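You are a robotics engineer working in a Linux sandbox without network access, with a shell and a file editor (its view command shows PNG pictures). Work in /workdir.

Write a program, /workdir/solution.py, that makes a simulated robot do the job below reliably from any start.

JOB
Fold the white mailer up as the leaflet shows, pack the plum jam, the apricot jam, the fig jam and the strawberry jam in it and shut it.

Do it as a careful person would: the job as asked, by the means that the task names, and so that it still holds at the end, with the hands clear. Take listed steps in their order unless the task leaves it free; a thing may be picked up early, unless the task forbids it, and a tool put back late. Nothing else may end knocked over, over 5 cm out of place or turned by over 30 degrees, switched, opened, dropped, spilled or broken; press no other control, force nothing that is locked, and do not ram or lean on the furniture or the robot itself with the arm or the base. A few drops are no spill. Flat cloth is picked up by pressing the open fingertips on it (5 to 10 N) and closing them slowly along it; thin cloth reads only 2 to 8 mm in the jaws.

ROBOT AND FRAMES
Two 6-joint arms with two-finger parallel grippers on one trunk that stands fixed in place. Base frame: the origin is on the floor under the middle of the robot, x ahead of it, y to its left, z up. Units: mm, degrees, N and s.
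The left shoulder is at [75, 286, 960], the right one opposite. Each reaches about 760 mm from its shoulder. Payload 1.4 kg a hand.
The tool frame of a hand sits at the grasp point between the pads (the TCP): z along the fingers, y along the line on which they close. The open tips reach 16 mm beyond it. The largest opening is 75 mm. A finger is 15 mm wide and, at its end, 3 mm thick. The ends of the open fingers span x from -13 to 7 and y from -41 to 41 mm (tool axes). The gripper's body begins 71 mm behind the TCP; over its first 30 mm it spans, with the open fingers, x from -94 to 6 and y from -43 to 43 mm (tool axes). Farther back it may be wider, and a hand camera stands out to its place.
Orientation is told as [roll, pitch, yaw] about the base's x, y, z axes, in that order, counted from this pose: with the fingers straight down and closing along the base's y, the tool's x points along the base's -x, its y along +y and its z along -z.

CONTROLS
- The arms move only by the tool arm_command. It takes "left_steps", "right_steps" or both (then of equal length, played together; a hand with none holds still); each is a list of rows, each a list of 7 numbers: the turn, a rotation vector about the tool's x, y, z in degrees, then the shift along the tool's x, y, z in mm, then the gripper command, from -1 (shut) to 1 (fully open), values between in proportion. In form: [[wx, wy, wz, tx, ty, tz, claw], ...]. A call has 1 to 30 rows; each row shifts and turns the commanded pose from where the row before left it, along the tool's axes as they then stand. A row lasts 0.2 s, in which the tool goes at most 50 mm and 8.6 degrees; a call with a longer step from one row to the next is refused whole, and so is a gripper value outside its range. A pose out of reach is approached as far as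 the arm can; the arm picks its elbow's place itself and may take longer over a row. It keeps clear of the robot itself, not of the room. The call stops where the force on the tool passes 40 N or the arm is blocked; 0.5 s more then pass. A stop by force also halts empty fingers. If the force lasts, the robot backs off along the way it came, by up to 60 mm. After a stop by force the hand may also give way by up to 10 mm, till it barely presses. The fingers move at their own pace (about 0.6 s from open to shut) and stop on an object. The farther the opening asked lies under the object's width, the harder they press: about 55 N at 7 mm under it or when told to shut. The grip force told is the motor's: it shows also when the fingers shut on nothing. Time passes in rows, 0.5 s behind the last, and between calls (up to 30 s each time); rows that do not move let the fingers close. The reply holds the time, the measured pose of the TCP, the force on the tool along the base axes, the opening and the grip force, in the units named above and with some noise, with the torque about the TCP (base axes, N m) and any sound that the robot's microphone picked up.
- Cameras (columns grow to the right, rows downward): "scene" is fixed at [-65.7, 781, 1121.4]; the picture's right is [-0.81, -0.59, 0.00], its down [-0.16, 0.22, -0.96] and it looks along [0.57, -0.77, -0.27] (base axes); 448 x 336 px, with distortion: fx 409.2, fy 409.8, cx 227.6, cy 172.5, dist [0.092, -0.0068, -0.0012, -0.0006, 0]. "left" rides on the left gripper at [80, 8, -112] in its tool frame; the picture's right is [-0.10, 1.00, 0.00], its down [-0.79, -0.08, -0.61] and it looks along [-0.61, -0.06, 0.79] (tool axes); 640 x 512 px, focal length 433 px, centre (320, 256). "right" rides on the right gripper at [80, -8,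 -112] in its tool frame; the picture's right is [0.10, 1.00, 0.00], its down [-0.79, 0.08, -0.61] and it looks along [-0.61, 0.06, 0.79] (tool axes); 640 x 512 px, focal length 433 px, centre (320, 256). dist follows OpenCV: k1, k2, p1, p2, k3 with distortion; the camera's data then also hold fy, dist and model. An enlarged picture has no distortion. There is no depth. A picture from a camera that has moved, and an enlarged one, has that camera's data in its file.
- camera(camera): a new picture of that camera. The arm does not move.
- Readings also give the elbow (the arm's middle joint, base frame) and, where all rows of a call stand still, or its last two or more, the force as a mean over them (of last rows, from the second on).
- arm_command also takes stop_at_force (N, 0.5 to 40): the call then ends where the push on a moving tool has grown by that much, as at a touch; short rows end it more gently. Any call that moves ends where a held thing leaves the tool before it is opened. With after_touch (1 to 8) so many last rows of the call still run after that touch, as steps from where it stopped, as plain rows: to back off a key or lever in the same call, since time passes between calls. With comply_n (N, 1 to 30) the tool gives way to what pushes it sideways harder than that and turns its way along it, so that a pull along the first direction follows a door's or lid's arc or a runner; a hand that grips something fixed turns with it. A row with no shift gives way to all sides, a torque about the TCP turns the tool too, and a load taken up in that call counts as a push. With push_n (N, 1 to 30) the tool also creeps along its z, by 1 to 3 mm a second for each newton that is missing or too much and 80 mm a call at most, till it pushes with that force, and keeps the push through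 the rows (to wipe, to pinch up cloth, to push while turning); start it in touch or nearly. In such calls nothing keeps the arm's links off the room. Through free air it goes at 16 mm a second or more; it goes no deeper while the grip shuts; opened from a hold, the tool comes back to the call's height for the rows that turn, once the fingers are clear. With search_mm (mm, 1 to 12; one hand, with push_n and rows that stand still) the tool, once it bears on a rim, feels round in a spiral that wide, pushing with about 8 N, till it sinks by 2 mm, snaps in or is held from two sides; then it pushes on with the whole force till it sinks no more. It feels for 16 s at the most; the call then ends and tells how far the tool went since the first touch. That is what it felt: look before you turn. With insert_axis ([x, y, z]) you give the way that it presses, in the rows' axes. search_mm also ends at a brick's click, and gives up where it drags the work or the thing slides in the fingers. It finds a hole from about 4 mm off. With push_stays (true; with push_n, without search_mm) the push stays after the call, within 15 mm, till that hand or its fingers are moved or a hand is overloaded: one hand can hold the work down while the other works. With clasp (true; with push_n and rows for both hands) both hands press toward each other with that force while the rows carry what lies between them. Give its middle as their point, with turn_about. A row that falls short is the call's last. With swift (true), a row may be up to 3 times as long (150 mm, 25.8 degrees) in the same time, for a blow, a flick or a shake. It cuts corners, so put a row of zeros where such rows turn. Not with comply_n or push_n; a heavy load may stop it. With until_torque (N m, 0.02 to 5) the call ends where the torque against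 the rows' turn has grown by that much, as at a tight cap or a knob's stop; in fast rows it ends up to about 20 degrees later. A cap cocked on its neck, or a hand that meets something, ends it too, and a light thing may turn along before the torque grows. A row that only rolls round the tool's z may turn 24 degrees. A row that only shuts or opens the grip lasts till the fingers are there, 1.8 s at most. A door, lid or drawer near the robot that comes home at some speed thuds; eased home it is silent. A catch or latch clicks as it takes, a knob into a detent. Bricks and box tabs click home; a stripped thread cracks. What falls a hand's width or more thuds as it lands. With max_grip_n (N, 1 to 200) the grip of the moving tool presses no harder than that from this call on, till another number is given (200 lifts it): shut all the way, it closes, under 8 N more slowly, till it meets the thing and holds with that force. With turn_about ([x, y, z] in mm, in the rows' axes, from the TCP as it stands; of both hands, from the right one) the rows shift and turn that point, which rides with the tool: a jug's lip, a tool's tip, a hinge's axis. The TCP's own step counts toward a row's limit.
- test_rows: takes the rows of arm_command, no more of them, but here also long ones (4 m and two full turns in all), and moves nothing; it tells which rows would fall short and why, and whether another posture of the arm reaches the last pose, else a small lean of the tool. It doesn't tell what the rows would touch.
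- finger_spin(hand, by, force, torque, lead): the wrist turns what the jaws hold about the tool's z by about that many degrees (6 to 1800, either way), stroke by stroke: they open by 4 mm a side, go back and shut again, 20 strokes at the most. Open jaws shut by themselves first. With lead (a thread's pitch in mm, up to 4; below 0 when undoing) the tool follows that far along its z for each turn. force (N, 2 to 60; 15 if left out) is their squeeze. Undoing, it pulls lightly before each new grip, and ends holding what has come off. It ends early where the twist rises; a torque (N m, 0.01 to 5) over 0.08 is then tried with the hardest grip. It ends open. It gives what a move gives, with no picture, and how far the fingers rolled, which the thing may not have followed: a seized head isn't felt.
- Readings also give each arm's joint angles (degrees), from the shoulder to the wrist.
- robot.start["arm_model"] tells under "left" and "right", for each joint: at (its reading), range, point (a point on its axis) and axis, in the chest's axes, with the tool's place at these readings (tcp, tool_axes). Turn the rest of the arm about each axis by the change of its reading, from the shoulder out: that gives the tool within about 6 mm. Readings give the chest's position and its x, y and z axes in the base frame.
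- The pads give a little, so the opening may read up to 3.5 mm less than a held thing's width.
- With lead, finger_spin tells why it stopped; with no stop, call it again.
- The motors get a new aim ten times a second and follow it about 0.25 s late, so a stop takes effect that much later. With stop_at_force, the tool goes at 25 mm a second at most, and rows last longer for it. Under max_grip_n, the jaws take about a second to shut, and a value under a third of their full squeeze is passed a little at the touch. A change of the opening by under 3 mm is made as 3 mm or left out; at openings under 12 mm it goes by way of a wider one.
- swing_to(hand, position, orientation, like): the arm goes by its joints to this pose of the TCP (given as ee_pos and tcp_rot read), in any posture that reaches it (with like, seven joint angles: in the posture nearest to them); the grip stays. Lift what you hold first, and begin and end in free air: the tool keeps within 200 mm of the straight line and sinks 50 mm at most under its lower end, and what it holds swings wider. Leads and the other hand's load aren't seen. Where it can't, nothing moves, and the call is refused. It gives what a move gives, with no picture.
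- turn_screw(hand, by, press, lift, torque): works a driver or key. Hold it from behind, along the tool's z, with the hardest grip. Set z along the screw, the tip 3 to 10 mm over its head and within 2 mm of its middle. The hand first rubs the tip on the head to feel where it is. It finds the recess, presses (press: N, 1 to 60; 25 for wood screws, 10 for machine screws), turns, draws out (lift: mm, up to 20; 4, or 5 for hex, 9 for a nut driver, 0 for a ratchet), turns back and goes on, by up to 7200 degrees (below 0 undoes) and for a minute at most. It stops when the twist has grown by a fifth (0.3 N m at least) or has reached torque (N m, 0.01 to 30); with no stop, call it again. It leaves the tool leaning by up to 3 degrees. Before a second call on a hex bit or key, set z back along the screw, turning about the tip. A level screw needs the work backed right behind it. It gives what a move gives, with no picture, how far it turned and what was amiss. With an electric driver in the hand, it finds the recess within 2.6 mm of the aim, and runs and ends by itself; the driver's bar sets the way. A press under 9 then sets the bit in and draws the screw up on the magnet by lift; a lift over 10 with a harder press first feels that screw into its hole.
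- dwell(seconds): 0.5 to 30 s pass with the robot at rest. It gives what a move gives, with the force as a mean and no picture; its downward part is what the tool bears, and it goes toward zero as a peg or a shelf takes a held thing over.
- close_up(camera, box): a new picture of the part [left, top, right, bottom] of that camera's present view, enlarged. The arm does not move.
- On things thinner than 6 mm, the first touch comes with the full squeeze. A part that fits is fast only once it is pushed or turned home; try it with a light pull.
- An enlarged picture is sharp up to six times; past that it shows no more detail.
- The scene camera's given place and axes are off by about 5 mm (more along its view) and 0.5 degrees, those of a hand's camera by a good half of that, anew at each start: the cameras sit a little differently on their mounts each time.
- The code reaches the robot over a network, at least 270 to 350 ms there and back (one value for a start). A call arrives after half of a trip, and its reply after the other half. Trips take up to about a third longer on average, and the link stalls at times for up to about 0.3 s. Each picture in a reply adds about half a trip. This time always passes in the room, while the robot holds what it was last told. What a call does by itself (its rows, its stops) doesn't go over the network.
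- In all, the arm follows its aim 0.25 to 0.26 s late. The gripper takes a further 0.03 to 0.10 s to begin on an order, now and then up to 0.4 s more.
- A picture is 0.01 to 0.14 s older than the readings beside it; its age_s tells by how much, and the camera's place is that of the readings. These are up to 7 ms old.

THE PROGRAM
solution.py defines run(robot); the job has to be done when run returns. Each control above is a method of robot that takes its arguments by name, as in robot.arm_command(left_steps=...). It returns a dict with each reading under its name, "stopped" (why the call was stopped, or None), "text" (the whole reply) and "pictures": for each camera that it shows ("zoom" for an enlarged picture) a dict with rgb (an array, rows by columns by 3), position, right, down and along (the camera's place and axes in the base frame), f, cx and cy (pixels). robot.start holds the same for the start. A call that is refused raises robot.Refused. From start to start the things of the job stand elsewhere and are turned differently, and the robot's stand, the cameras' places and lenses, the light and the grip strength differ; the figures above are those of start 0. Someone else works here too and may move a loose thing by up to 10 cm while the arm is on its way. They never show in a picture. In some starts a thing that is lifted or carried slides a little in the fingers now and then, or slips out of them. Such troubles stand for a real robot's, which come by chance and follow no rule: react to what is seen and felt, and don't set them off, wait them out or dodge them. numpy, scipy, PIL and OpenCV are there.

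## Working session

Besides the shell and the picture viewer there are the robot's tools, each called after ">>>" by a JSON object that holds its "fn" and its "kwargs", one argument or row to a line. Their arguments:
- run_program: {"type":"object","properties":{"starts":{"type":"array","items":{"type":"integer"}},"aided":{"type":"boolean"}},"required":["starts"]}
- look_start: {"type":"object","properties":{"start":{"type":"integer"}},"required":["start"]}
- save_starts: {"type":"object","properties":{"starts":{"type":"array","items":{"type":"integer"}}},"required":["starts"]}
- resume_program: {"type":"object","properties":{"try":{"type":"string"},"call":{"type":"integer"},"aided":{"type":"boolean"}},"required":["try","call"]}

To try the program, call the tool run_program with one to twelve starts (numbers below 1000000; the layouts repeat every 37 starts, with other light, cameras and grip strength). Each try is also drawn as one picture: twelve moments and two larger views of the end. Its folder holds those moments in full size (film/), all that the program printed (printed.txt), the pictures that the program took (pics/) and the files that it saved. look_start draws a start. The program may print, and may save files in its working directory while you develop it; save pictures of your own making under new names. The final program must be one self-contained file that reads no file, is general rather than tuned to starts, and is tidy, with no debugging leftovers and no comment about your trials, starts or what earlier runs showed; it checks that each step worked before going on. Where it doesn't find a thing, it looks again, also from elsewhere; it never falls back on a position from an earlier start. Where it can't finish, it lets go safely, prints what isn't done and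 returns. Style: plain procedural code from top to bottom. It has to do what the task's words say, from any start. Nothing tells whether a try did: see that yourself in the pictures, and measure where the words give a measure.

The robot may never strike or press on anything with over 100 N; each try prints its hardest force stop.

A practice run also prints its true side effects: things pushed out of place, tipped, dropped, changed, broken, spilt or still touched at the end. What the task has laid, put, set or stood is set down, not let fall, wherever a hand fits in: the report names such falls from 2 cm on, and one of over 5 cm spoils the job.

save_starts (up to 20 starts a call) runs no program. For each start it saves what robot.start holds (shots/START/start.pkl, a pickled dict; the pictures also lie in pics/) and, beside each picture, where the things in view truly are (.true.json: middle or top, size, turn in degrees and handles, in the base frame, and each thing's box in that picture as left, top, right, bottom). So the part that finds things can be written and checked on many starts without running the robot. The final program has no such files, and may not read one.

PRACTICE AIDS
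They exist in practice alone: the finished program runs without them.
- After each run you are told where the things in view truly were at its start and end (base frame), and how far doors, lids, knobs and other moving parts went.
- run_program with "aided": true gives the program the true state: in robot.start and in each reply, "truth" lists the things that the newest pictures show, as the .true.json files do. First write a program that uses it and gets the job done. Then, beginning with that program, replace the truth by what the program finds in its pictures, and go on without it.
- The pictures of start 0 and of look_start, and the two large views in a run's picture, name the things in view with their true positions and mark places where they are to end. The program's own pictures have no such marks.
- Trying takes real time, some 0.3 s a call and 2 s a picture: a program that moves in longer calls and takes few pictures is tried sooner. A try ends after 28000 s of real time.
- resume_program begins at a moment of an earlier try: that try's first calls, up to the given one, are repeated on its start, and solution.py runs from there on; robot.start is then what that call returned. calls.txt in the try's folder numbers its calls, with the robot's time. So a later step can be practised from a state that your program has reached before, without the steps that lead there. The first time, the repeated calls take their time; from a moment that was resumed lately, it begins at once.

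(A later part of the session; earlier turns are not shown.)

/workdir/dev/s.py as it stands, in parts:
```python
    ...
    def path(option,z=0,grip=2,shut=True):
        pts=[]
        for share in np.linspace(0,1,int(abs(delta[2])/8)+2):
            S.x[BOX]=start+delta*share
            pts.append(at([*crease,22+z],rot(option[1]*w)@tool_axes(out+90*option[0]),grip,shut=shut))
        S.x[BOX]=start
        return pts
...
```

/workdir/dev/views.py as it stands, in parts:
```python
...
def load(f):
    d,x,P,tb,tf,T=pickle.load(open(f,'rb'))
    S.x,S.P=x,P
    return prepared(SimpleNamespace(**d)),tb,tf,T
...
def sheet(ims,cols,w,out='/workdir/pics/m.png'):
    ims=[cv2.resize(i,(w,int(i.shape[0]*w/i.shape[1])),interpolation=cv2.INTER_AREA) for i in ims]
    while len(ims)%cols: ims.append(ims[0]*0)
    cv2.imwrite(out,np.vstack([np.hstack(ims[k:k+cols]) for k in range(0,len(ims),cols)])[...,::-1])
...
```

View /workdir/pics/m.png

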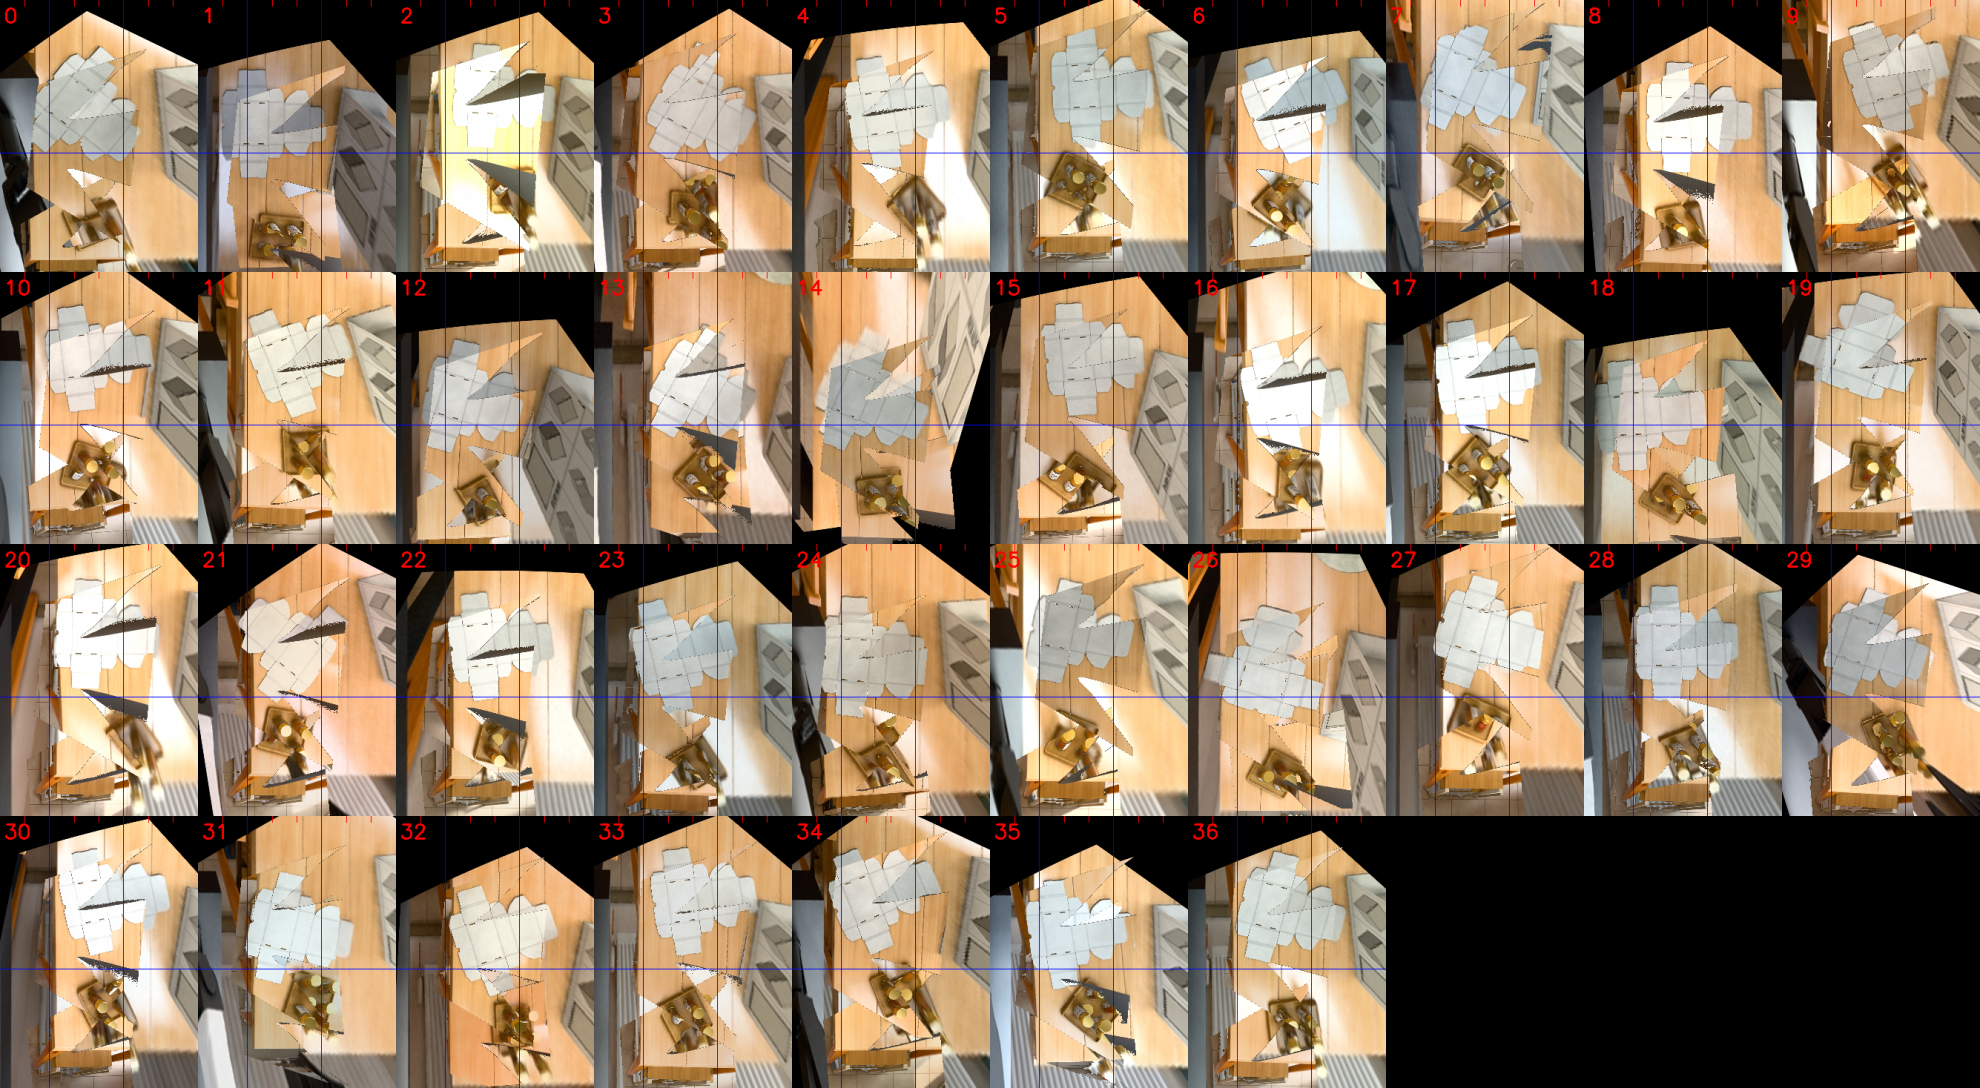

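```bash
cd /workdir; cat > /tmp/t3.py <<'EOF'
import sys,json; sys.path.insert(0,'/workdir/dev')
from views import *
ims=[]
for r in sorted(glob.glob('/workdir/runs/074*')):
    for f in sorted(glob.glob(r+'/v*.pkl'))[-2:]: ims.append(load(f)[0].rgb[:400,70:570])
n=0
for s in range(37):
    T=json.load(open(f'/workdir/shots/{s}/pics/000_right.true.json'))['things']; B=np.array([t['box'] for t in T if t['name'].endswith(' jam') and 'box' in t and 'goal' not in t['name']])
    if len(B)==4 and n<12:
        c=np.clip(B.reshape(-1,2).mean(0),[200,160],[440,300]).astype(int); im=cv2.imread(f'/workdir/shots/{s}/pics/000_right.png')[...,::-1]
        ims.append(cv2.resize(im[c[1]-160:c[1]+160,c[0]-200:c[0]+200],(500,400))); n+=1
sheet(ims,5,390)
EOF
python3 /tmp/t3.py
```

```text
(no output)
```

View /workdir/pics/m.png

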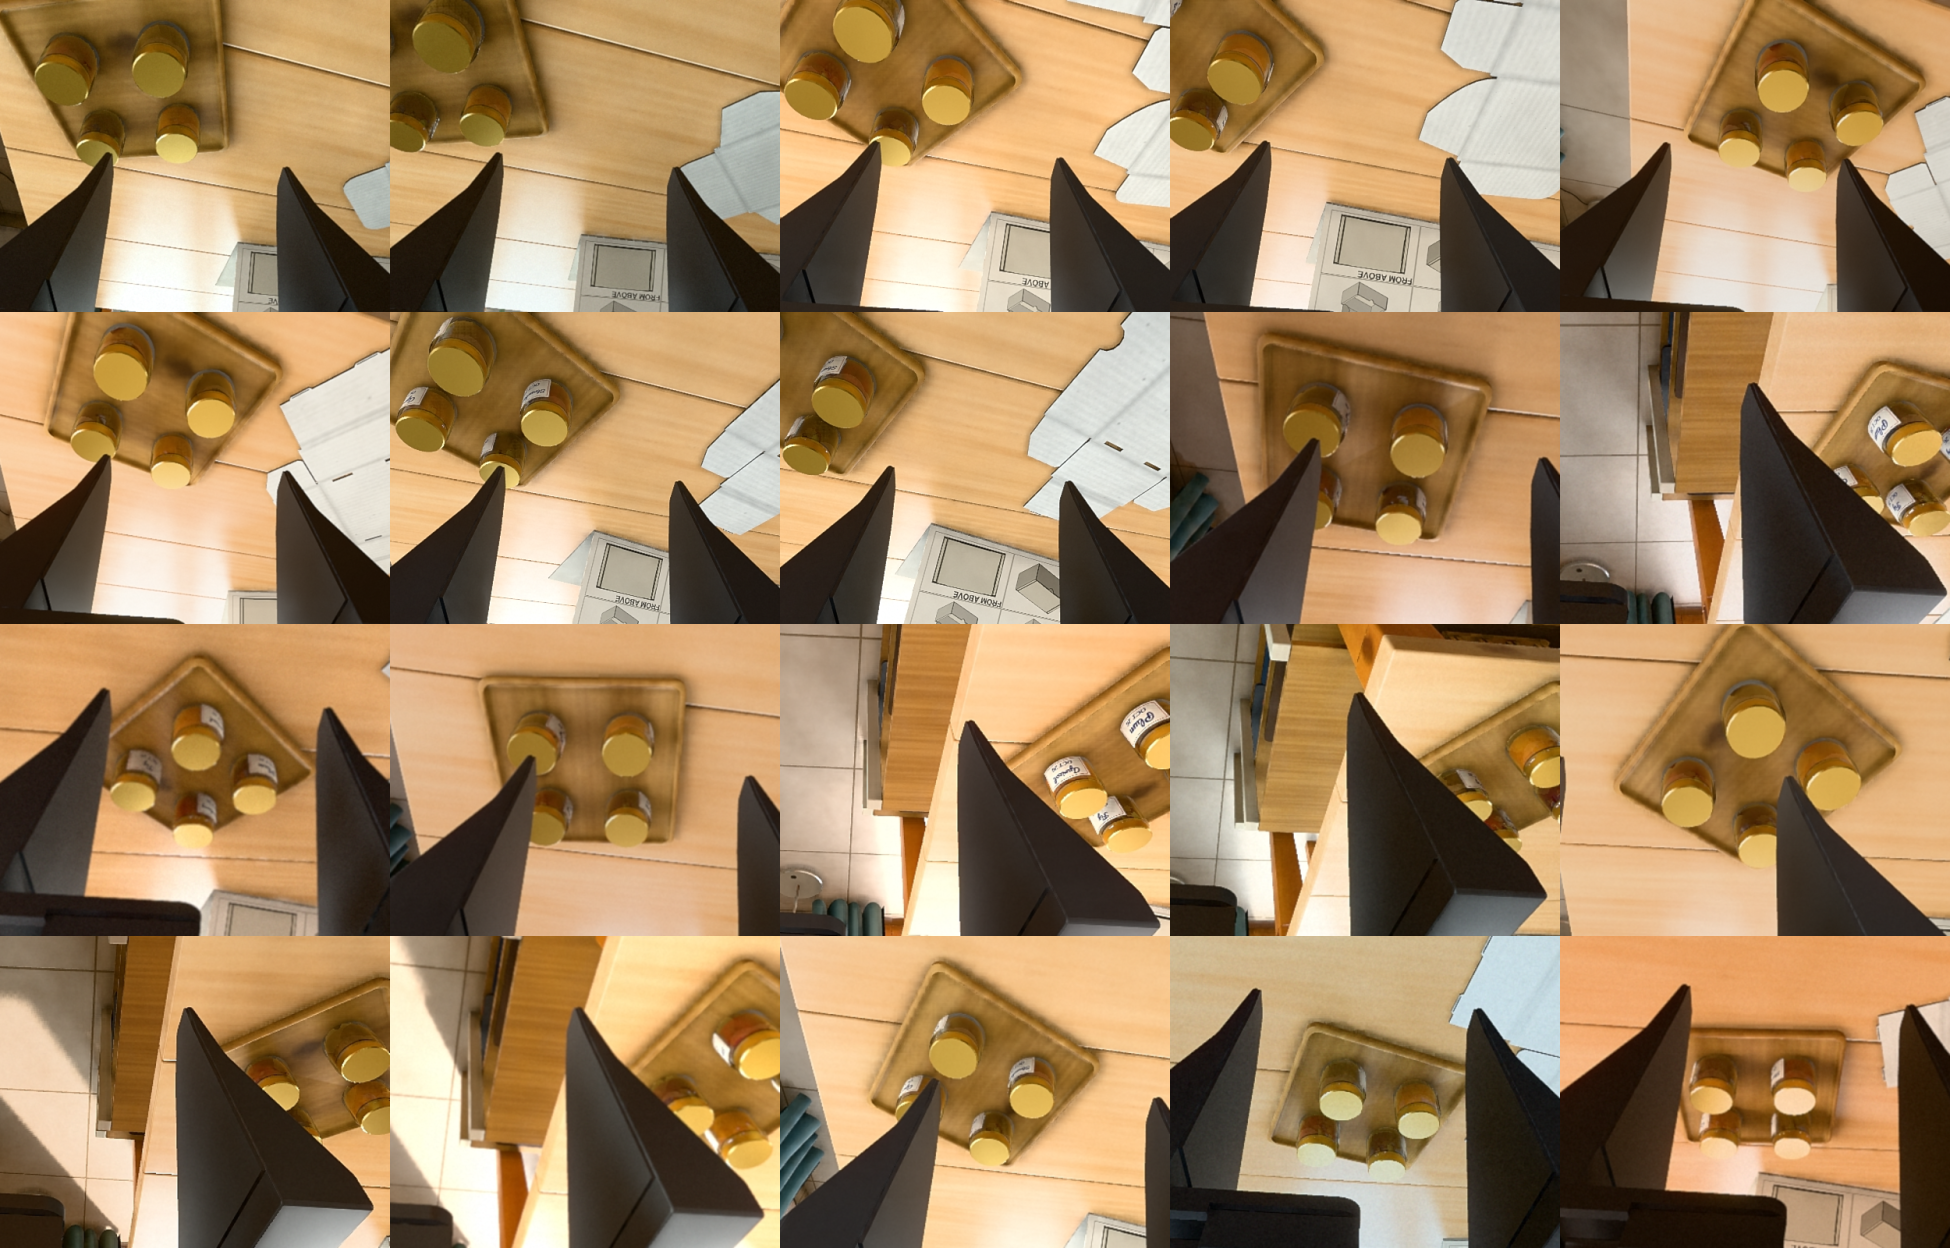

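```bash
cd /workdir && ls src dev && wc -l src/*.py dev/*.py && cat src/a_geo.py src/b_card.py
```

```text
dev:
base.py
bf.py
bf2.py
cal1.py
cal2.py
cal3.py
card.py
comp.py
dry.py
e1.py
e10.py
e11.py
e2.py
e3.py
e4.py
e5.py
e6.py
e7.py
e8.py
e9.py
h.py
kin.py
kinfit.py
l.sh
last.sh
lay.py
layouts.py
mk.sh
mont.py
off.py
rect.py
s.py
s_old.py
src_old
top.py
vfit.py
views.py
vis0.py
vtest.py
x.py

src:
a_geo.py
b_card.py
c_est.py
d_move.py
e_find.py
   109 src/a_geo.py
    91 src/b_card.py
   333 src/c_est.py
   160 src/d_move.py
    38 src/e_find.py
    67 dev/base.py
    21 dev/bf.py
    35 dev/bf2.py
    18 dev/cal1.py
    62 dev/cal2.py
    74 dev/cal3.py
    58 dev/card.py
    22 dev/comp.py
    27 dev/dry.py
    16 dev/e1.py
    14 dev/e10.py
    11 dev/e11.py
    23 dev/e2.py
    12 dev/e3.py
    25 dev/e4.py
    10 dev/e5.py
    20 dev/e6.py
    11 dev/e7.py
     8 dev/e8.py
    22 dev/e9.py
   153 dev/h.py
    38 dev/kin.py
    16 dev/kinfit.py
    19 dev/lay.py
    11 dev/layouts.py
    13 dev/mont.py
     8 dev/off.py
    14 dev/rect.py
   277 dev/s.py
    63 dev/s_old.py
    16 dev/top.py
    24 dev/vfit.py
    22 dev/views.py
    40 dev/vis0.py
    23 dev/vtest.py
    28 dev/x.py
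  2052 total
"""Folds a roll-end mailer from its flat blank, packs four jars of jam in it and shuts it.

Units are mm, degrees and N. A pose is a pair (TCP position, tool axes).
"""
import re
from types import SimpleNamespace

import cv2
import numpy as np

TABLE = 770.0
SIDE = {'left': 1.0, 'right': -1.0}
UP = np.array([0.0, 0.0, 1.0])
S = SimpleNamespace()


class Unfinished(Exception):
    """A step of the job could not be done."""


# ---------------------------------------------------------------- geometry

def rot(vector):
    return cv2.Rodrigues(np.radians(np.asarray(vector, float)))[0]


def rot_vector(R):
    return np.degrees(cv2.Rodrigues(R)[0][:, 0])


def heading(azimuth):
    return np.array([np.cos(np.radians(azimuth)), np.sin(np.radians(azimuth)), 0.0])


def wrapped(angle):
    return (angle + 180.0) % 360.0 - 180.0


def tool_axes(yaw, toward=0.0, lean=0.0):
    """The tool points down, is turned by yaw, then leans till its fingers point toward an azimuth."""
    return rot(lean * heading(toward - 90)) @ rot(yaw * UP) @ np.diag([-1.0, 1.0, -1.0])


def roll_pitch_yaw(R):
    M = R @ tool_axes(0)
    return np.degrees([np.arctan2(M[2, 1], M[2, 2]), -np.arcsin(M[2, 0]), np.arctan2(M[1, 0], M[0, 0])])


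# ---------------------------------------------------------------- the arms

JOINT_LOW = np.array([-148.0, -88, 2, -88, 2, -118])
JOINT_HIGH = np.array([173.0, 118, 175, 88, 178, 118])
JOINT_STIFFNESS = np.array([300.0, 330, 260, 14, 14, 8])    # N m / rad, motor and gears together
MOTOR_GIVE = np.array([0.12, 0.12, 0.15, 3.7, 4.3, 6.3])     # degrees / N m
FRICTION_LAG = np.array([0.08, 0.18, 0.25, 0.6, 0.4, 0.25])
TIP = 16.0


def joints_for(hand, p, R):
    """The joint angles of a pose, and the reach that is to spare there."""
    s = SIDE[hand]
    z = R[:, 2]
    wrist = p - 166.3 * z - 44.0 * R[:, 0] - [60, 300 * s, 960]
    azimuth = np.arctan2(wrist[1], wrist[0])
    out = heading(np.degrees(azimuth))
    pitch = np.arctan2(-z[2], z @ out)
    swing = np.arcsin(np.clip(z @ np.cross(UP, out), -1, 1))
    back = -(out * np.sin(pitch) + UP * np.cos(pitch))
    roll = np.arctan2(np.cross(back, R[:, 0]) @ z, back @ R[:, 0])
    r, h = wrist @ out - 20 - 74 * np.cos(pitch), wrist[2] + 74 * np.sin(pitch)
    upper, fore = 264.0, 252.24
    d = np.clip(np.hypot(r, h), 30, upper + fore - 1e-6)
    shoulder = np.arctan2(r, h) - np.arccos((upper ** 2 + d ** 2 - fore ** 2) / (2 * upper * d))
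    elbow = np.pi - np.arccos((upper ** 2 + fore ** 2 - d ** 2) / (2 * upper * fore)) + np.arctan2(60, 245)
    q = [-s * azimuth, shoulder, elbow, pitch - shoulder - elbow + np.pi / 2, np.pi / 2 + s * swing, -s * roll]
    return np.degrees(q), upper + fore - np.hypot(r, h)


def margin(hand, p, R):
    q, spare = joints_for(hand, p, R)
    return min(np.min(q - JOINT_LOW), np.min(JOINT_HIGH - q), spare)


def chain(hand, q):
    """The pose at these joint angles, with each joint's axis and a point on it."""
    s = SIDE[hand]
    offsets = ([60, 300 * s, 960], [20, 0, 0], [0, 0, 264], [245, 0, 60], [74, 0, 0], [0, 0, 0])
    own_axes = ([0, 0, -s], [0, 1, 0], [0, 1, 0], [0, 1, 0], [0, 0, s], [-s, 0, 0])
    p, A, points, axes = np.zeros(3), np.eye(3), [], []
    for offset, axis, angle in zip(offsets, np.array(own_axes, float), q - [0, 0, 90, 0, 90, 0]):
        p = p + A @ offset
        points.append(p)
        axes.append(A @ axis)
        A = A @ rot(axis * angle)
    R = A @ [[0, 0, 1], [0, 1, 0], [-1, 0, 0]]
    return p + R @ [44, 0, 166.3], R, np.array(points), np.array(axes)


def torques(points, axes, at, force):
    """The joint torques in N m that a force at a point gives."""
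    return np.sum(axes * np.cross(at - points, force), axis=1) / 1000


def gravity(hand, q):
    p, R, points, axes = chain(hand, q)
    masses = ((1.0, points[2], 1), (0.8, points[3], 2), (0.4, points[4], 3), (0.7, p + R @ [-44, 0, -100], 5))
    return sum(torques(points, axes, at, -9.81 * m * UP) * (np.arange(6) <= last) for m, at, last in masses)


# ---------------------------------------------------------------- the mailer
# Its own frame: u runs from the front wall to the lid, v to the left, z up, from the middle of the floor.

CARD = 2.8


def mirrored(points, su=1, sv=1):
    return [(su * u, sv * v) for u, v in points]


def symmetric(half):
    return half + mirrored(half[::-1], sv=-1)


def die_line():
    """For each panel its parent, a point on its crease, the way it lies from there, and its outline."""
    notch = [(-120 + 10.5 * np.cos(a), 10.5 * np.sin(a)) for a in np.radians([15, 45, 70, 90])]
    corner = [(265 + 22 * np.sin(a), 49.5 + 22 * np.cos(a)) for a in np.radians([0, 22, 45, 68, 90])]
    ear = [(59, 84.8), (59, 132), (63, 136.3), (100, 136.3), (114.3, 113), (117, 84.8)]
    wing = [(122, 76.7), (123.5, 89), (131, 102), (145, 115), (169, 128.5), (203, 128.5), (222, 76.7)]
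    panels = {
        'floor': (None, (0, 0), (0, 0), symmetric([(-57.5, 88.2), (57.5, 88.2)])),
        'front': ('floor', (-57.5, 0), (-1, 0), symmetric(notch + [(-120, 84.8), (-57.5, 84.8)])),
        'back': ('floor', (57.5, 0), (1, 0), symmetric([(57.5, 84.5), (120.5, 84.5)])),
        'lid': ('back', (120.5, 0), (1, 0), symmetric([(120.5, 76.7), (231, 76.7)])),
        'tuck': ('lid', (231, 0), (1, 0), symmetric([(231, 71.5)] + corner))}
    strips = (('outer', [(57.5, 88.2), (57.5, 151.3)]), ('top', [(53.8, 151.3), (53.5, 158)]),
              ('inner', [(53.5, 158), (50.5, 216), (40, 216), (38, 219), (20, 219), (18, 216)]))
    for s in (1, -1):
        parent = 'floor'
        for name, half in strips:
            panels[name, s] = (parent, (0, half[0][1] * s), (0, s), mirrored(half + mirrored(half[::-1], -1), sv=s))
            parent = (name, s)
        panels['front ear', s] = ('front', (0, 84.8 * s), (0, s), mirrored(ear, -1, s))
        panels['back ear', s] = ('back', (0, 84.8 * s), (0, s), mirrored(ear, 1, s))
        panels['wing', s] = ('lid', (0, 76.7 * s), (0, s), mirrored(wing, 1, s))
    return panels


PANELS = die_line()
CREASES = list(PANELS)[1:]
SLOTS = [mirrored([(18, 79.5), (18, 83.5), (41, 83.5), (41, 79.5)], su, sv) for su in (1, -1) for sv in (1, -1)]


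def panel_frames(folds):
    """For each panel (R, t), which take (u, v, height over the card's mid-plane) into the mailer's frame."""
    frames = {'floor': (np.eye(3), CARD / 2 * UP)}
    for name in CREASES:
        parent, at, way, _ = PANELS[name]
        R, t = frames[parent]
        Q, at = rot(np.array([way[1], -way[0], 0.0]) * folds.get(name, 0.0)), np.array([*at, 0.0])
        frames[name] = (R @ Q, t + R @ (at - Q @ at))
    return frames


def within(outline, point):
    return cv2.pointPolygonTest(np.float32(outline), (float(point[0]), float(point[1])), False) >= 0


def edge_samples(step=5.0):
    """Rows of (panel number, u, v, outward normal, whether it is a cut edge) along every panel's outline."""
    rows = []
    for k, (name, (_, _, _, outline)) in enumerate(PANELS.items()):
        for ring in [outline] + (SLOTS if name == 'floor' else []):
            corners = np.array(ring, float)
            for a, b in zip(corners, np.roll(corners, -1, axis=0)):
                length = np.linalg.norm(b - a)
                if length < step:
                    continue
                normal = np.array([b[1] - a[1], a[0] - b[0]]) / length
                if within(ring, (a + b) / 2 + 0.3 * normal) == (ring is outline):
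                    normal = -normal
                for share in (np.arange(length // step) + 0.5) / (length // step):
                    point = a + (b - a) * share
                    joined = ring is outline and any(within(p[3], point + 0.4 * normal) for p in PANELS.values())
                    rows.append([k, *point, *normal, not joined])
    return np.array(rows)


def panel_raster():
    """The panel number at each half millimetre of the blank, from u = -130 and v = -230; 255 is air."""
    raster = np.full((920, 860), 255, np.uint8)
    for k, outline in [*enumerate(p[3] for p in PANELS.values()), *((255, slot) for slot in SLOTS)]:
        cv2.fillPoly(raster, [np.int32(np.round((np.array(outline) + [130, 230]) * 2))], k)
    return raster


EDGES = edge_samples()
RASTER = panel_raster()
```

```bash
cd /workdir && cat src/c_est.py
```

```text
# ---------------------------------------------------------------- what is known, and how well
# One vector S.x with its covariance S.P holds, for each arm, how the true joints differ from their readings and
# how the camera sits; then the mailer's place on the table and the angle of each crease.

OFFSET, FLEX, SLACK, LAG, PLAY, MOUNT = (np.arange(a, b) for a, b in ((0, 6), (6, 10), (10, 12), (12, 18), (18, 24), (24, 30)))
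ARM = {'left': np.arange(30), 'right': 30 + np.arange(30)}
BOX = 60 + np.arange(3)
FOLD = {name: 63 + k for k, name in enumerate(CREASES)}
PLAY_SPREAD = 0.22
ARM_SPREAD = np.r_[[1.5, 2, 2, 2, 2, 2], [0.15, 0.3, 0.6, 0.6], [0.4, 0.4], [0.25] + [0.1] * 5, [PLAY_SPREAD] * 6,
                   [2.5, 2, 3, 0.3, 0.3, 0.3]]


def begin_estimate():
    S.x = np.zeros(63 + len(CREASES))
    S.x[BOX] = 420, 200, 0
    S.P = np.diag(np.r_[ARM_SPREAD, ARM_SPREAD, [200, 200, 90], np.zeros(len(CREASES))] ** 2)


def expect(index, value, spread):
    """Replaces what was known about these numbers."""
    S.x[index] = value
    S.P[index, :] = 0
    S.P[:, index] = 0
    S.P[index, index] = np.square(spread)


def doubt(index, spread):
    S.P[index, index] += np.square(spread)


def folds(x):
    return {name: x[k] for name, k in FOLD.items()}


def fold(name):
    return S.x[FOLD[name]]


def box_frame(x):
    return np.array([*x[BOX[:2]], TABLE]), rot(x[BOX[2]] * UP)


def world(point):
    origin, A = box_frame(S.x)
    return origin + np.asarray(point, float) @ A.T


def joint_error(x, hand, load, way):
    """True minus read joint angles, under these gravity torques and after moving this way."""
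    a = x[ARM[hand]]
    return (a[OFFSET] + a[PLAY] + a[LAG] * way + np.r_[0, a[FLEX], 0] * load
            + np.r_[0, 0, 0, a[SLACK], 0] * np.tanh(load / 0.1))


def read_joints(hand):
    roll, pitch, yaw = S.reading[hand + '_tcp_rot']
    R = rot([0, 0, yaw]) @ rot([0, pitch, 0]) @ rot([roll, 0, 0]) @ tool_axes(0)
    return joints_for(hand, np.array(S.reading[hand + '_ee_pos'], float), R)[0]


def true_pose(hand):
    q = read_joints(hand)
    return chain(hand, q + joint_error(S.x, hand, gravity(hand, q), S.way[hand]))[:2]


def gap(hand):
    return S.reading[hand + '_finger_gap']


def update(residuals, prior, free, scale, noise):
    """Moves S.x to where it best explains residuals(x), outliers aside; returns the covariance there."""
    mean, P = prior
    free = free[np.diag(P)[free] > 1e-8]
    for _ in range(2):
        r = residuals(S.x)
        J = np.zeros((len(r), len(mean)))
        for k in free:
            x = S.x.copy()
            x[k] += 0.01
            J[:, k] = (residuals(x) - r) / 0.01
        weighted = J.T / (noise ** 2 * (1 + (r / scale) ** 2))
        posterior = np.linalg.solve(np.eye(len(mean)) + P @ weighted @ J, P)
        S.x = mean + posterior @ weighted @ (J @ (S.x - mean) - r)
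    return (posterior + posterior.T) / 2


# ---------------------------------------------------------------- pictures

FINGER = np.array([(x, y, z) for z, back, thick in ((16, -4, 3), (-11, -23, 7), (-37, -42, 18), (-51, -58, 25), (-62, -75, 25))
                   for x in (back, 6) for y in (0, thick)], float)


def camera_mount(x, hand):
    """The camera's place and its right, down and along axes in the tool's frame."""
    s = SIDE[hand]
    along = np.array([-0.6095, -0.0597 * s, 0.7906])
    right = np.array([-0.0975 * s, 0.9952, 0.0])
    a = x[ARM[hand]][MOUNT]
    return a[:3] + [80, 7.85 * s, -111.45], rot(a[3:]) @ np.column_stack([right, np.cross(along, right), along])


def camera_pose(x, view):
    p, R = chain(view.hand, view.q + joint_error(x, view.hand, view.load, view.way))[:2]
    place, axes = camera_mount(x, view.hand)
    return p + R @ place, R @ axes


def project(view, camera, points):
    local = (points - camera[0]) @ camera[1]
    return view.centre + view.f * local[..., :2] / np.maximum(local[..., 2:], 1.0)


def rays(view, camera, pixels):
    flat = (pixels - view.centre) / view.f
    return np.concatenate([flat, np.ones_like(flat[..., :1])], axis=-1) @ camera[1].T


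def sample(image, pixels):
    """The image's values at these pixels, zero beyond its border."""
    pixels = np.float32(pixels)
    if not len(pixels):
        return np.zeros(pixels.shape[:-1] + image.shape[2:])
    values = cv2.remap(image, pixels.reshape(len(pixels), -1, 2), None, cv2.INTER_LINEAR)
    return values.reshape(pixels.shape[:-1] + image.shape[2:])


def make_view(hand, picture):
    """A hand camera's picture with the arm's state, its log brightness and warmth, and where the gripper is not."""
    q = read_joints(hand)
    view = SimpleNamespace(hand=hand, q=q, load=gravity(hand, q), way=S.way[hand].copy(), gap=gap(hand), rgb=picture['rgb'],
                           f=picture['f'], centre=np.array([picture['cx'], picture['cy']]) - 0.5)
    return prepared(view)


def prepared(view):
    view.clear = np.ones(view.rgb.shape[:2], np.float32)
    view.clear[385:] = 0
    for s in (1, -1):
        finger = project(view, camera_mount(S.x, view.hand), (FINGER + [0, view.gap / 2, 0]) * [1, s, 1])
        for k in range(0, len(FINGER) - 4, 4):
            cv2.fillConvexPoly(view.clear, cv2.convexHull(np.int32(finger[k:k + 8])), 0)
    view.clear = cv2.erode(view.clear, np.ones((15, 15)), borderValue=0)
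    logs = np.log(cv2.GaussianBlur(view.rgb.astype(np.float32), (0, 0), 0.7) + 12)
    bright = logs.mean(axis=2)
    view.tones = np.dstack([bright - np.percentile(bright[view.clear > 0], 90), logs[..., 0] - logs[..., 2]])
    return view


def look(hand):
    return make_view(hand, S.robot.camera(camera=hand)['pictures'][hand])


def fit_fingertips(views):
    """Finds how the camera sits on its gripper from where the open fingertips show in these views."""
    view = views[0]
    grey = np.percentile([v.rgb.mean(axis=2) for v in views], 70, axis=0).astype(np.float32)
    tips = np.array([[5.7, s * (view.gap / 2 + 2), 15.6] for s in (1, -1)])
    seen = []
    for u, v in np.int32(project(view, camera_mount(S.x, view.hand), tips)) - 25:
        patch = cv2.resize(grey[v:v + 60, u:u + 50], None, fx=4, fy=4)
        dark = patch < (np.percentile(patch[-30:], 10) + np.median(patch[:40])) / 2
        labels = cv2.connectedComponents(np.uint8(dark))[1]
        rows, columns = np.nonzero(labels == np.bincount(labels[-8:][dark[-8:]], minlength=1).argmax())
        seen.append([u + columns[rows < rows.min() + 10].mean() / 4 - 0.4, v + rows.min() / 4 - 0.5])
    S.P = update(lambda x: (project(view, camera_mount(x, view.hand), tips) - seen).ravel(),
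                 (S.x, S.P), ARM[view.hand][MOUNT], 25, 1.0)


def panel_poses(x):
    origin, A = box_frame(x)
    frames = panel_frames(folds(x))
    return np.array([A @ frames[name][0] for name in PANELS]), np.array([origin + A @ frames[name][1] for name in PANELS])


def on_panels(poses, panel, points):
    return np.einsum('nij,nj->ni', poses[0][panel], points) + poses[1][panel]


def first_panel(poses, eye, directions):
    """For each ray the number of the panel that it meets first, or -1, and how far along the ray that is."""
    starts = np.einsum('kj,kji->ki', eye - poses[1], poses[0])[:, None]
    along = directions @ poses[0]
    depth = -starts[..., 2] / np.where(np.abs(along[..., 2]) < 1e-9, 1e-9, along[..., 2])
    cell = np.int32(np.clip((starts[..., :2] + depth[..., None] * along[..., :2] + [130.25, 230.25]) * 2, 0, [859, 919]))
    depth[(RASTER[cell[..., 1], cell[..., 0]] != np.arange(len(PANELS))[:, None]) | (depth < 0)] = np.inf
    return np.where(np.isfinite(depth.min(axis=0)), depth.argmin(axis=0), -1), depth.min(axis=0)


def outline(x, view, whole=False):
    """The places where the view should show white card end, at the table or at a brown cut edge.

    Each has its panel, its point there, its pixel and the picture's direction away from the white.
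    With whole, those that the gripper hides or that lie beyond the picture are kept.
    """
    camera, poses = camera_pose(x, view), panel_poses(x)
    panel, cut = EDGES[:, 0].astype(int), EDGES[:, 5] > 0
    facing = np.sign(np.sum((camera[0] - poses[1]) * poses[0][:, :, 2], axis=1))
    near = np.c_[EDGES[:, 1:3], facing[panel] * CARD / 2]
    far, outward = near * [1, 1, -1], np.c_[EDGES[:, 3:5], np.zeros(len(EDGES))]

    def pixels(points):
        return project(view, camera, on_panels(poses, panel, points))

    def first(at):
        return first_panel(poses, camera[0], rays(view, camera, at))

    at, behind = pixels(near), pixels(far)
    normal = (pixels(near + np.cross(outward, UP)) - at)[:, ::-1] * [1, -1]
    normal /= np.linalg.norm(normal, axis=1, keepdims=True) + 1e-9
    normal *= np.sign(np.sum(normal * (pixels(near + outward) - at), axis=1, keepdims=True))
    stripe = cut & (np.sum((behind - at) * normal, axis=1) > 1.5)
    depth = (on_panels(poses, panel, near) - camera[0]) @ camera[1][:, 2]
    middle = (at + behind) / 2
    shown = (depth > 30) & (first(middle)[1] > depth - 6)
    inside, inside_depth = first(middle - 4 * normal)
    outside, outside_depth = first(np.where(stripe[:, None], behind, middle) + 4 * normal)
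    own = shown & (inside == panel) & (stripe & (outside_depth > depth - 6) | (outside < 0))
    beyond = shown & stripe & (outside >= 0) & (outside_depth > depth + 6)
    panel, points = np.r_[panel[own], panel[beyond]], np.r_[near[own], far[beyond]]
    at, normal = np.r_[at[own], behind[beyond]], np.r_[normal[own], -normal[beyond]]
    use = whole | (sample(view.clear, at) > 0.99)
    return SimpleNamespace(panel=panel[use], points=points[use], at=at[use], normal=normal[use])


def contrast(view, at, normal):
    """How much the picture turns from white to brown or dark across these places; 1 is a clear edge."""
    (bright, warm), (bright_out, warm_out) = (np.moveaxis(sample(view.tones, at + d * normal), -1, 0) for d in (-1.5, 1.5))
    white = np.clip((0.55 - np.minimum(warm, sample(view.tones, at - 3.5 * normal)[..., 1])) / 0.2, 0, 1) * np.clip((bright + 1.3) / 0.4, 0, 1)
    return white * np.maximum((warm_out - warm) / 0.25 + np.clip(bright - bright_out - 0.1, 0, 0.5), 0)


def contrast_along(view, edges, steps):
    normal = edges.normal[:, None]
    return contrast(view, edges.at[:, None] + steps[:, None] * normal, normal)


def support(x, view):
    """How well the view bears this state out: outline that shows counts for it, outline that does not against it."""
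    edges = outline(x, view)
    if not len(edges.at):
        return 0.0
    steps = np.arange(-3.0, 3.1)
    return np.sum((np.minimum(contrast_along(view, edges, steps), 1) * (1 - 0.1 * np.abs(steps))).max(axis=1) - 0.35)


def search_pose(view, span, turn):
    """The mailer's pose, within span and turn of the estimate, whose outline the view shows best."""
    camera, edges = camera_pose(S.x, view), outline(S.x, view, whole=True)
    origin = box_frame(S.x)[0]
    points = on_panels(panel_poses(S.x), edges.panel, edges.points) - origin
    bins = np.degrees(np.arctan2(edges.normal[:, 1], edges.normal[:, 0]))
    pixels = np.dstack(np.meshgrid(np.arange(0.0, 640), np.arange(0.0, 386)))
    maps = [np.minimum(contrast(view, pixels, heading(a)[:2]), 1) * view.clear[:386] for a in range(0, 360, 30)]
    best = np.zeros(3)
    for cell, spans, turns in ((span / 9, span, turn), (span / 30, span / 6, min(span / 15, turn))):
        blur = int(cell * view.f / np.linalg.norm(origin - camera[0])) // 2 * 2 + 3
        wide = np.pad([(cv2.blur(cv2.dilate(m, np.ones((blur, blur))), (blur, blur)) - 0.35) * view.clear[:386] for m in maps],
                      ((0, 0), (1, 1), (1, 1)))
        shifts = best[:2] + np.reshape(np.meshgrid(*[np.arange(-spans, spans + 0.01, cell)] * 2), (2, -1)).T
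        results = []
        for angle in best[2] + np.linspace(-turns, turns, 2 * int(turns / cell * 2.5) + 1):
            at = project(view, camera, origin + points @ rot(angle * UP).T + np.c_[shifts, np.zeros(len(shifts))][:, None])
            at = np.int32(np.clip(at + 1.5, 0, [641, 387]))
            scores = wide[np.int32(np.round((bins - angle) / 30)) % 12, at[..., 1], at[..., 0]].sum(axis=1)
            scores -= 6 * (np.sum(shifts ** 2, axis=1) / span ** 2 + (angle / turn) ** 2)
            results.append((scores.max(), *shifts[scores.argmax()], angle))
        best = np.array(max(results)[1:])
    return S.x[BOX] + best


def search_fold(view, k, mean, spread):
    """The angle of one crease that the view bears out best."""
    def score(angle):
        x = S.x.copy()
        x[k] = angle
        return support(x, view) - ((angle - mean) / spread) ** 2

    reach = min(3 * spread, 110)
    return max(mean + np.linspace(-reach, reach, 2 * int(reach / 2.5) + 1), key=score)


def match_edges(view, reach):
    """Finds the mailer's outline within reach pixels of where it should be."""
    edges = outline(S.x, view)
    edges.tried = len(edges.at)
    if edges.tried < 15:
        return None
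    steps = np.arange(-reach - 0.5, reach + 0.51, 0.5)
    line = contrast_along(view, edges, steps)
    k, rows = (np.minimum(line, 1.5) + 0.1 * line - 0.3 * np.abs(steps) / reach)[:, 1:-1].argmax(axis=1) + 1, np.arange(len(line))
    before, peak, after = line[rows, k - 1], line[rows, k], line[rows, k + 1]
    offset = steps[k] + 0.25 * np.clip((before - after) / np.minimum(before - 2 * peak + after, -1e-6), -2, 2)
    edges.at += offset[:, None] * edges.normal
    for name in ('panel', 'points', 'at', 'normal'):
        setattr(edges, name, getattr(edges, name)[peak > 0.35])
    return edges if len(edges.at) >= 12 else None


def edge_residuals(x, view, edges):
    at = project(view, camera_pose(x, view), on_panels(panel_poses(x), edges.panel, edges.points))
    return np.sum((at - edges.at) * edges.normal, axis=1)


def fit_view(view, span=20.0, turn=6.0):
    """Refines the estimate by one view, searching within span and turn of it.

    Returns the share of the outline in view that fits; a view that fits badly changes nothing.
    """
    prior = (S.x, S.P)
    free = np.r_[ARM[view.hand], BOX, list(FOLD.values())]
    corners = np.array([[u, v, z] for u in (-80, 120) for v in (-120, 120) for z in (0.0, 60.0)])

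    def corner_places(x):
        (origin, A), (eye, axes) = box_frame(x), camera_pose(x, view)
        return ((origin + corners @ A.T - eye) @ axes).ravel()

    S.x = S.x.copy()
    S.x[BOX] = search_pose(view, span, turn)
    target = corner_places(S.x)
    update(lambda x: corner_places(x) - target, prior, free, 1e3, 1.0)
    for reach in (10, 6, 3):
        edges = match_edges(view, reach)
        if edges is None:
            S.x = prior[0]
            return 0.0
        P = update(lambda x: edge_residuals(x, view, edges), prior, free, max(reach / 3, 1.2), max(reach / 2, 2.5))
        for k in FOLD.values():
            if reach == 10 and prior[1][k, k] > 9:
                S.x[k] = search_fold(view, k, prior[0][k], np.sqrt(prior[1][k, k]))
    share = np.sum(np.abs(edge_residuals(S.x, view, edges)) < 2) / edges.tried
    S.x, S.P = (S.x, P) if share > 0.35 else prior
    return share
```

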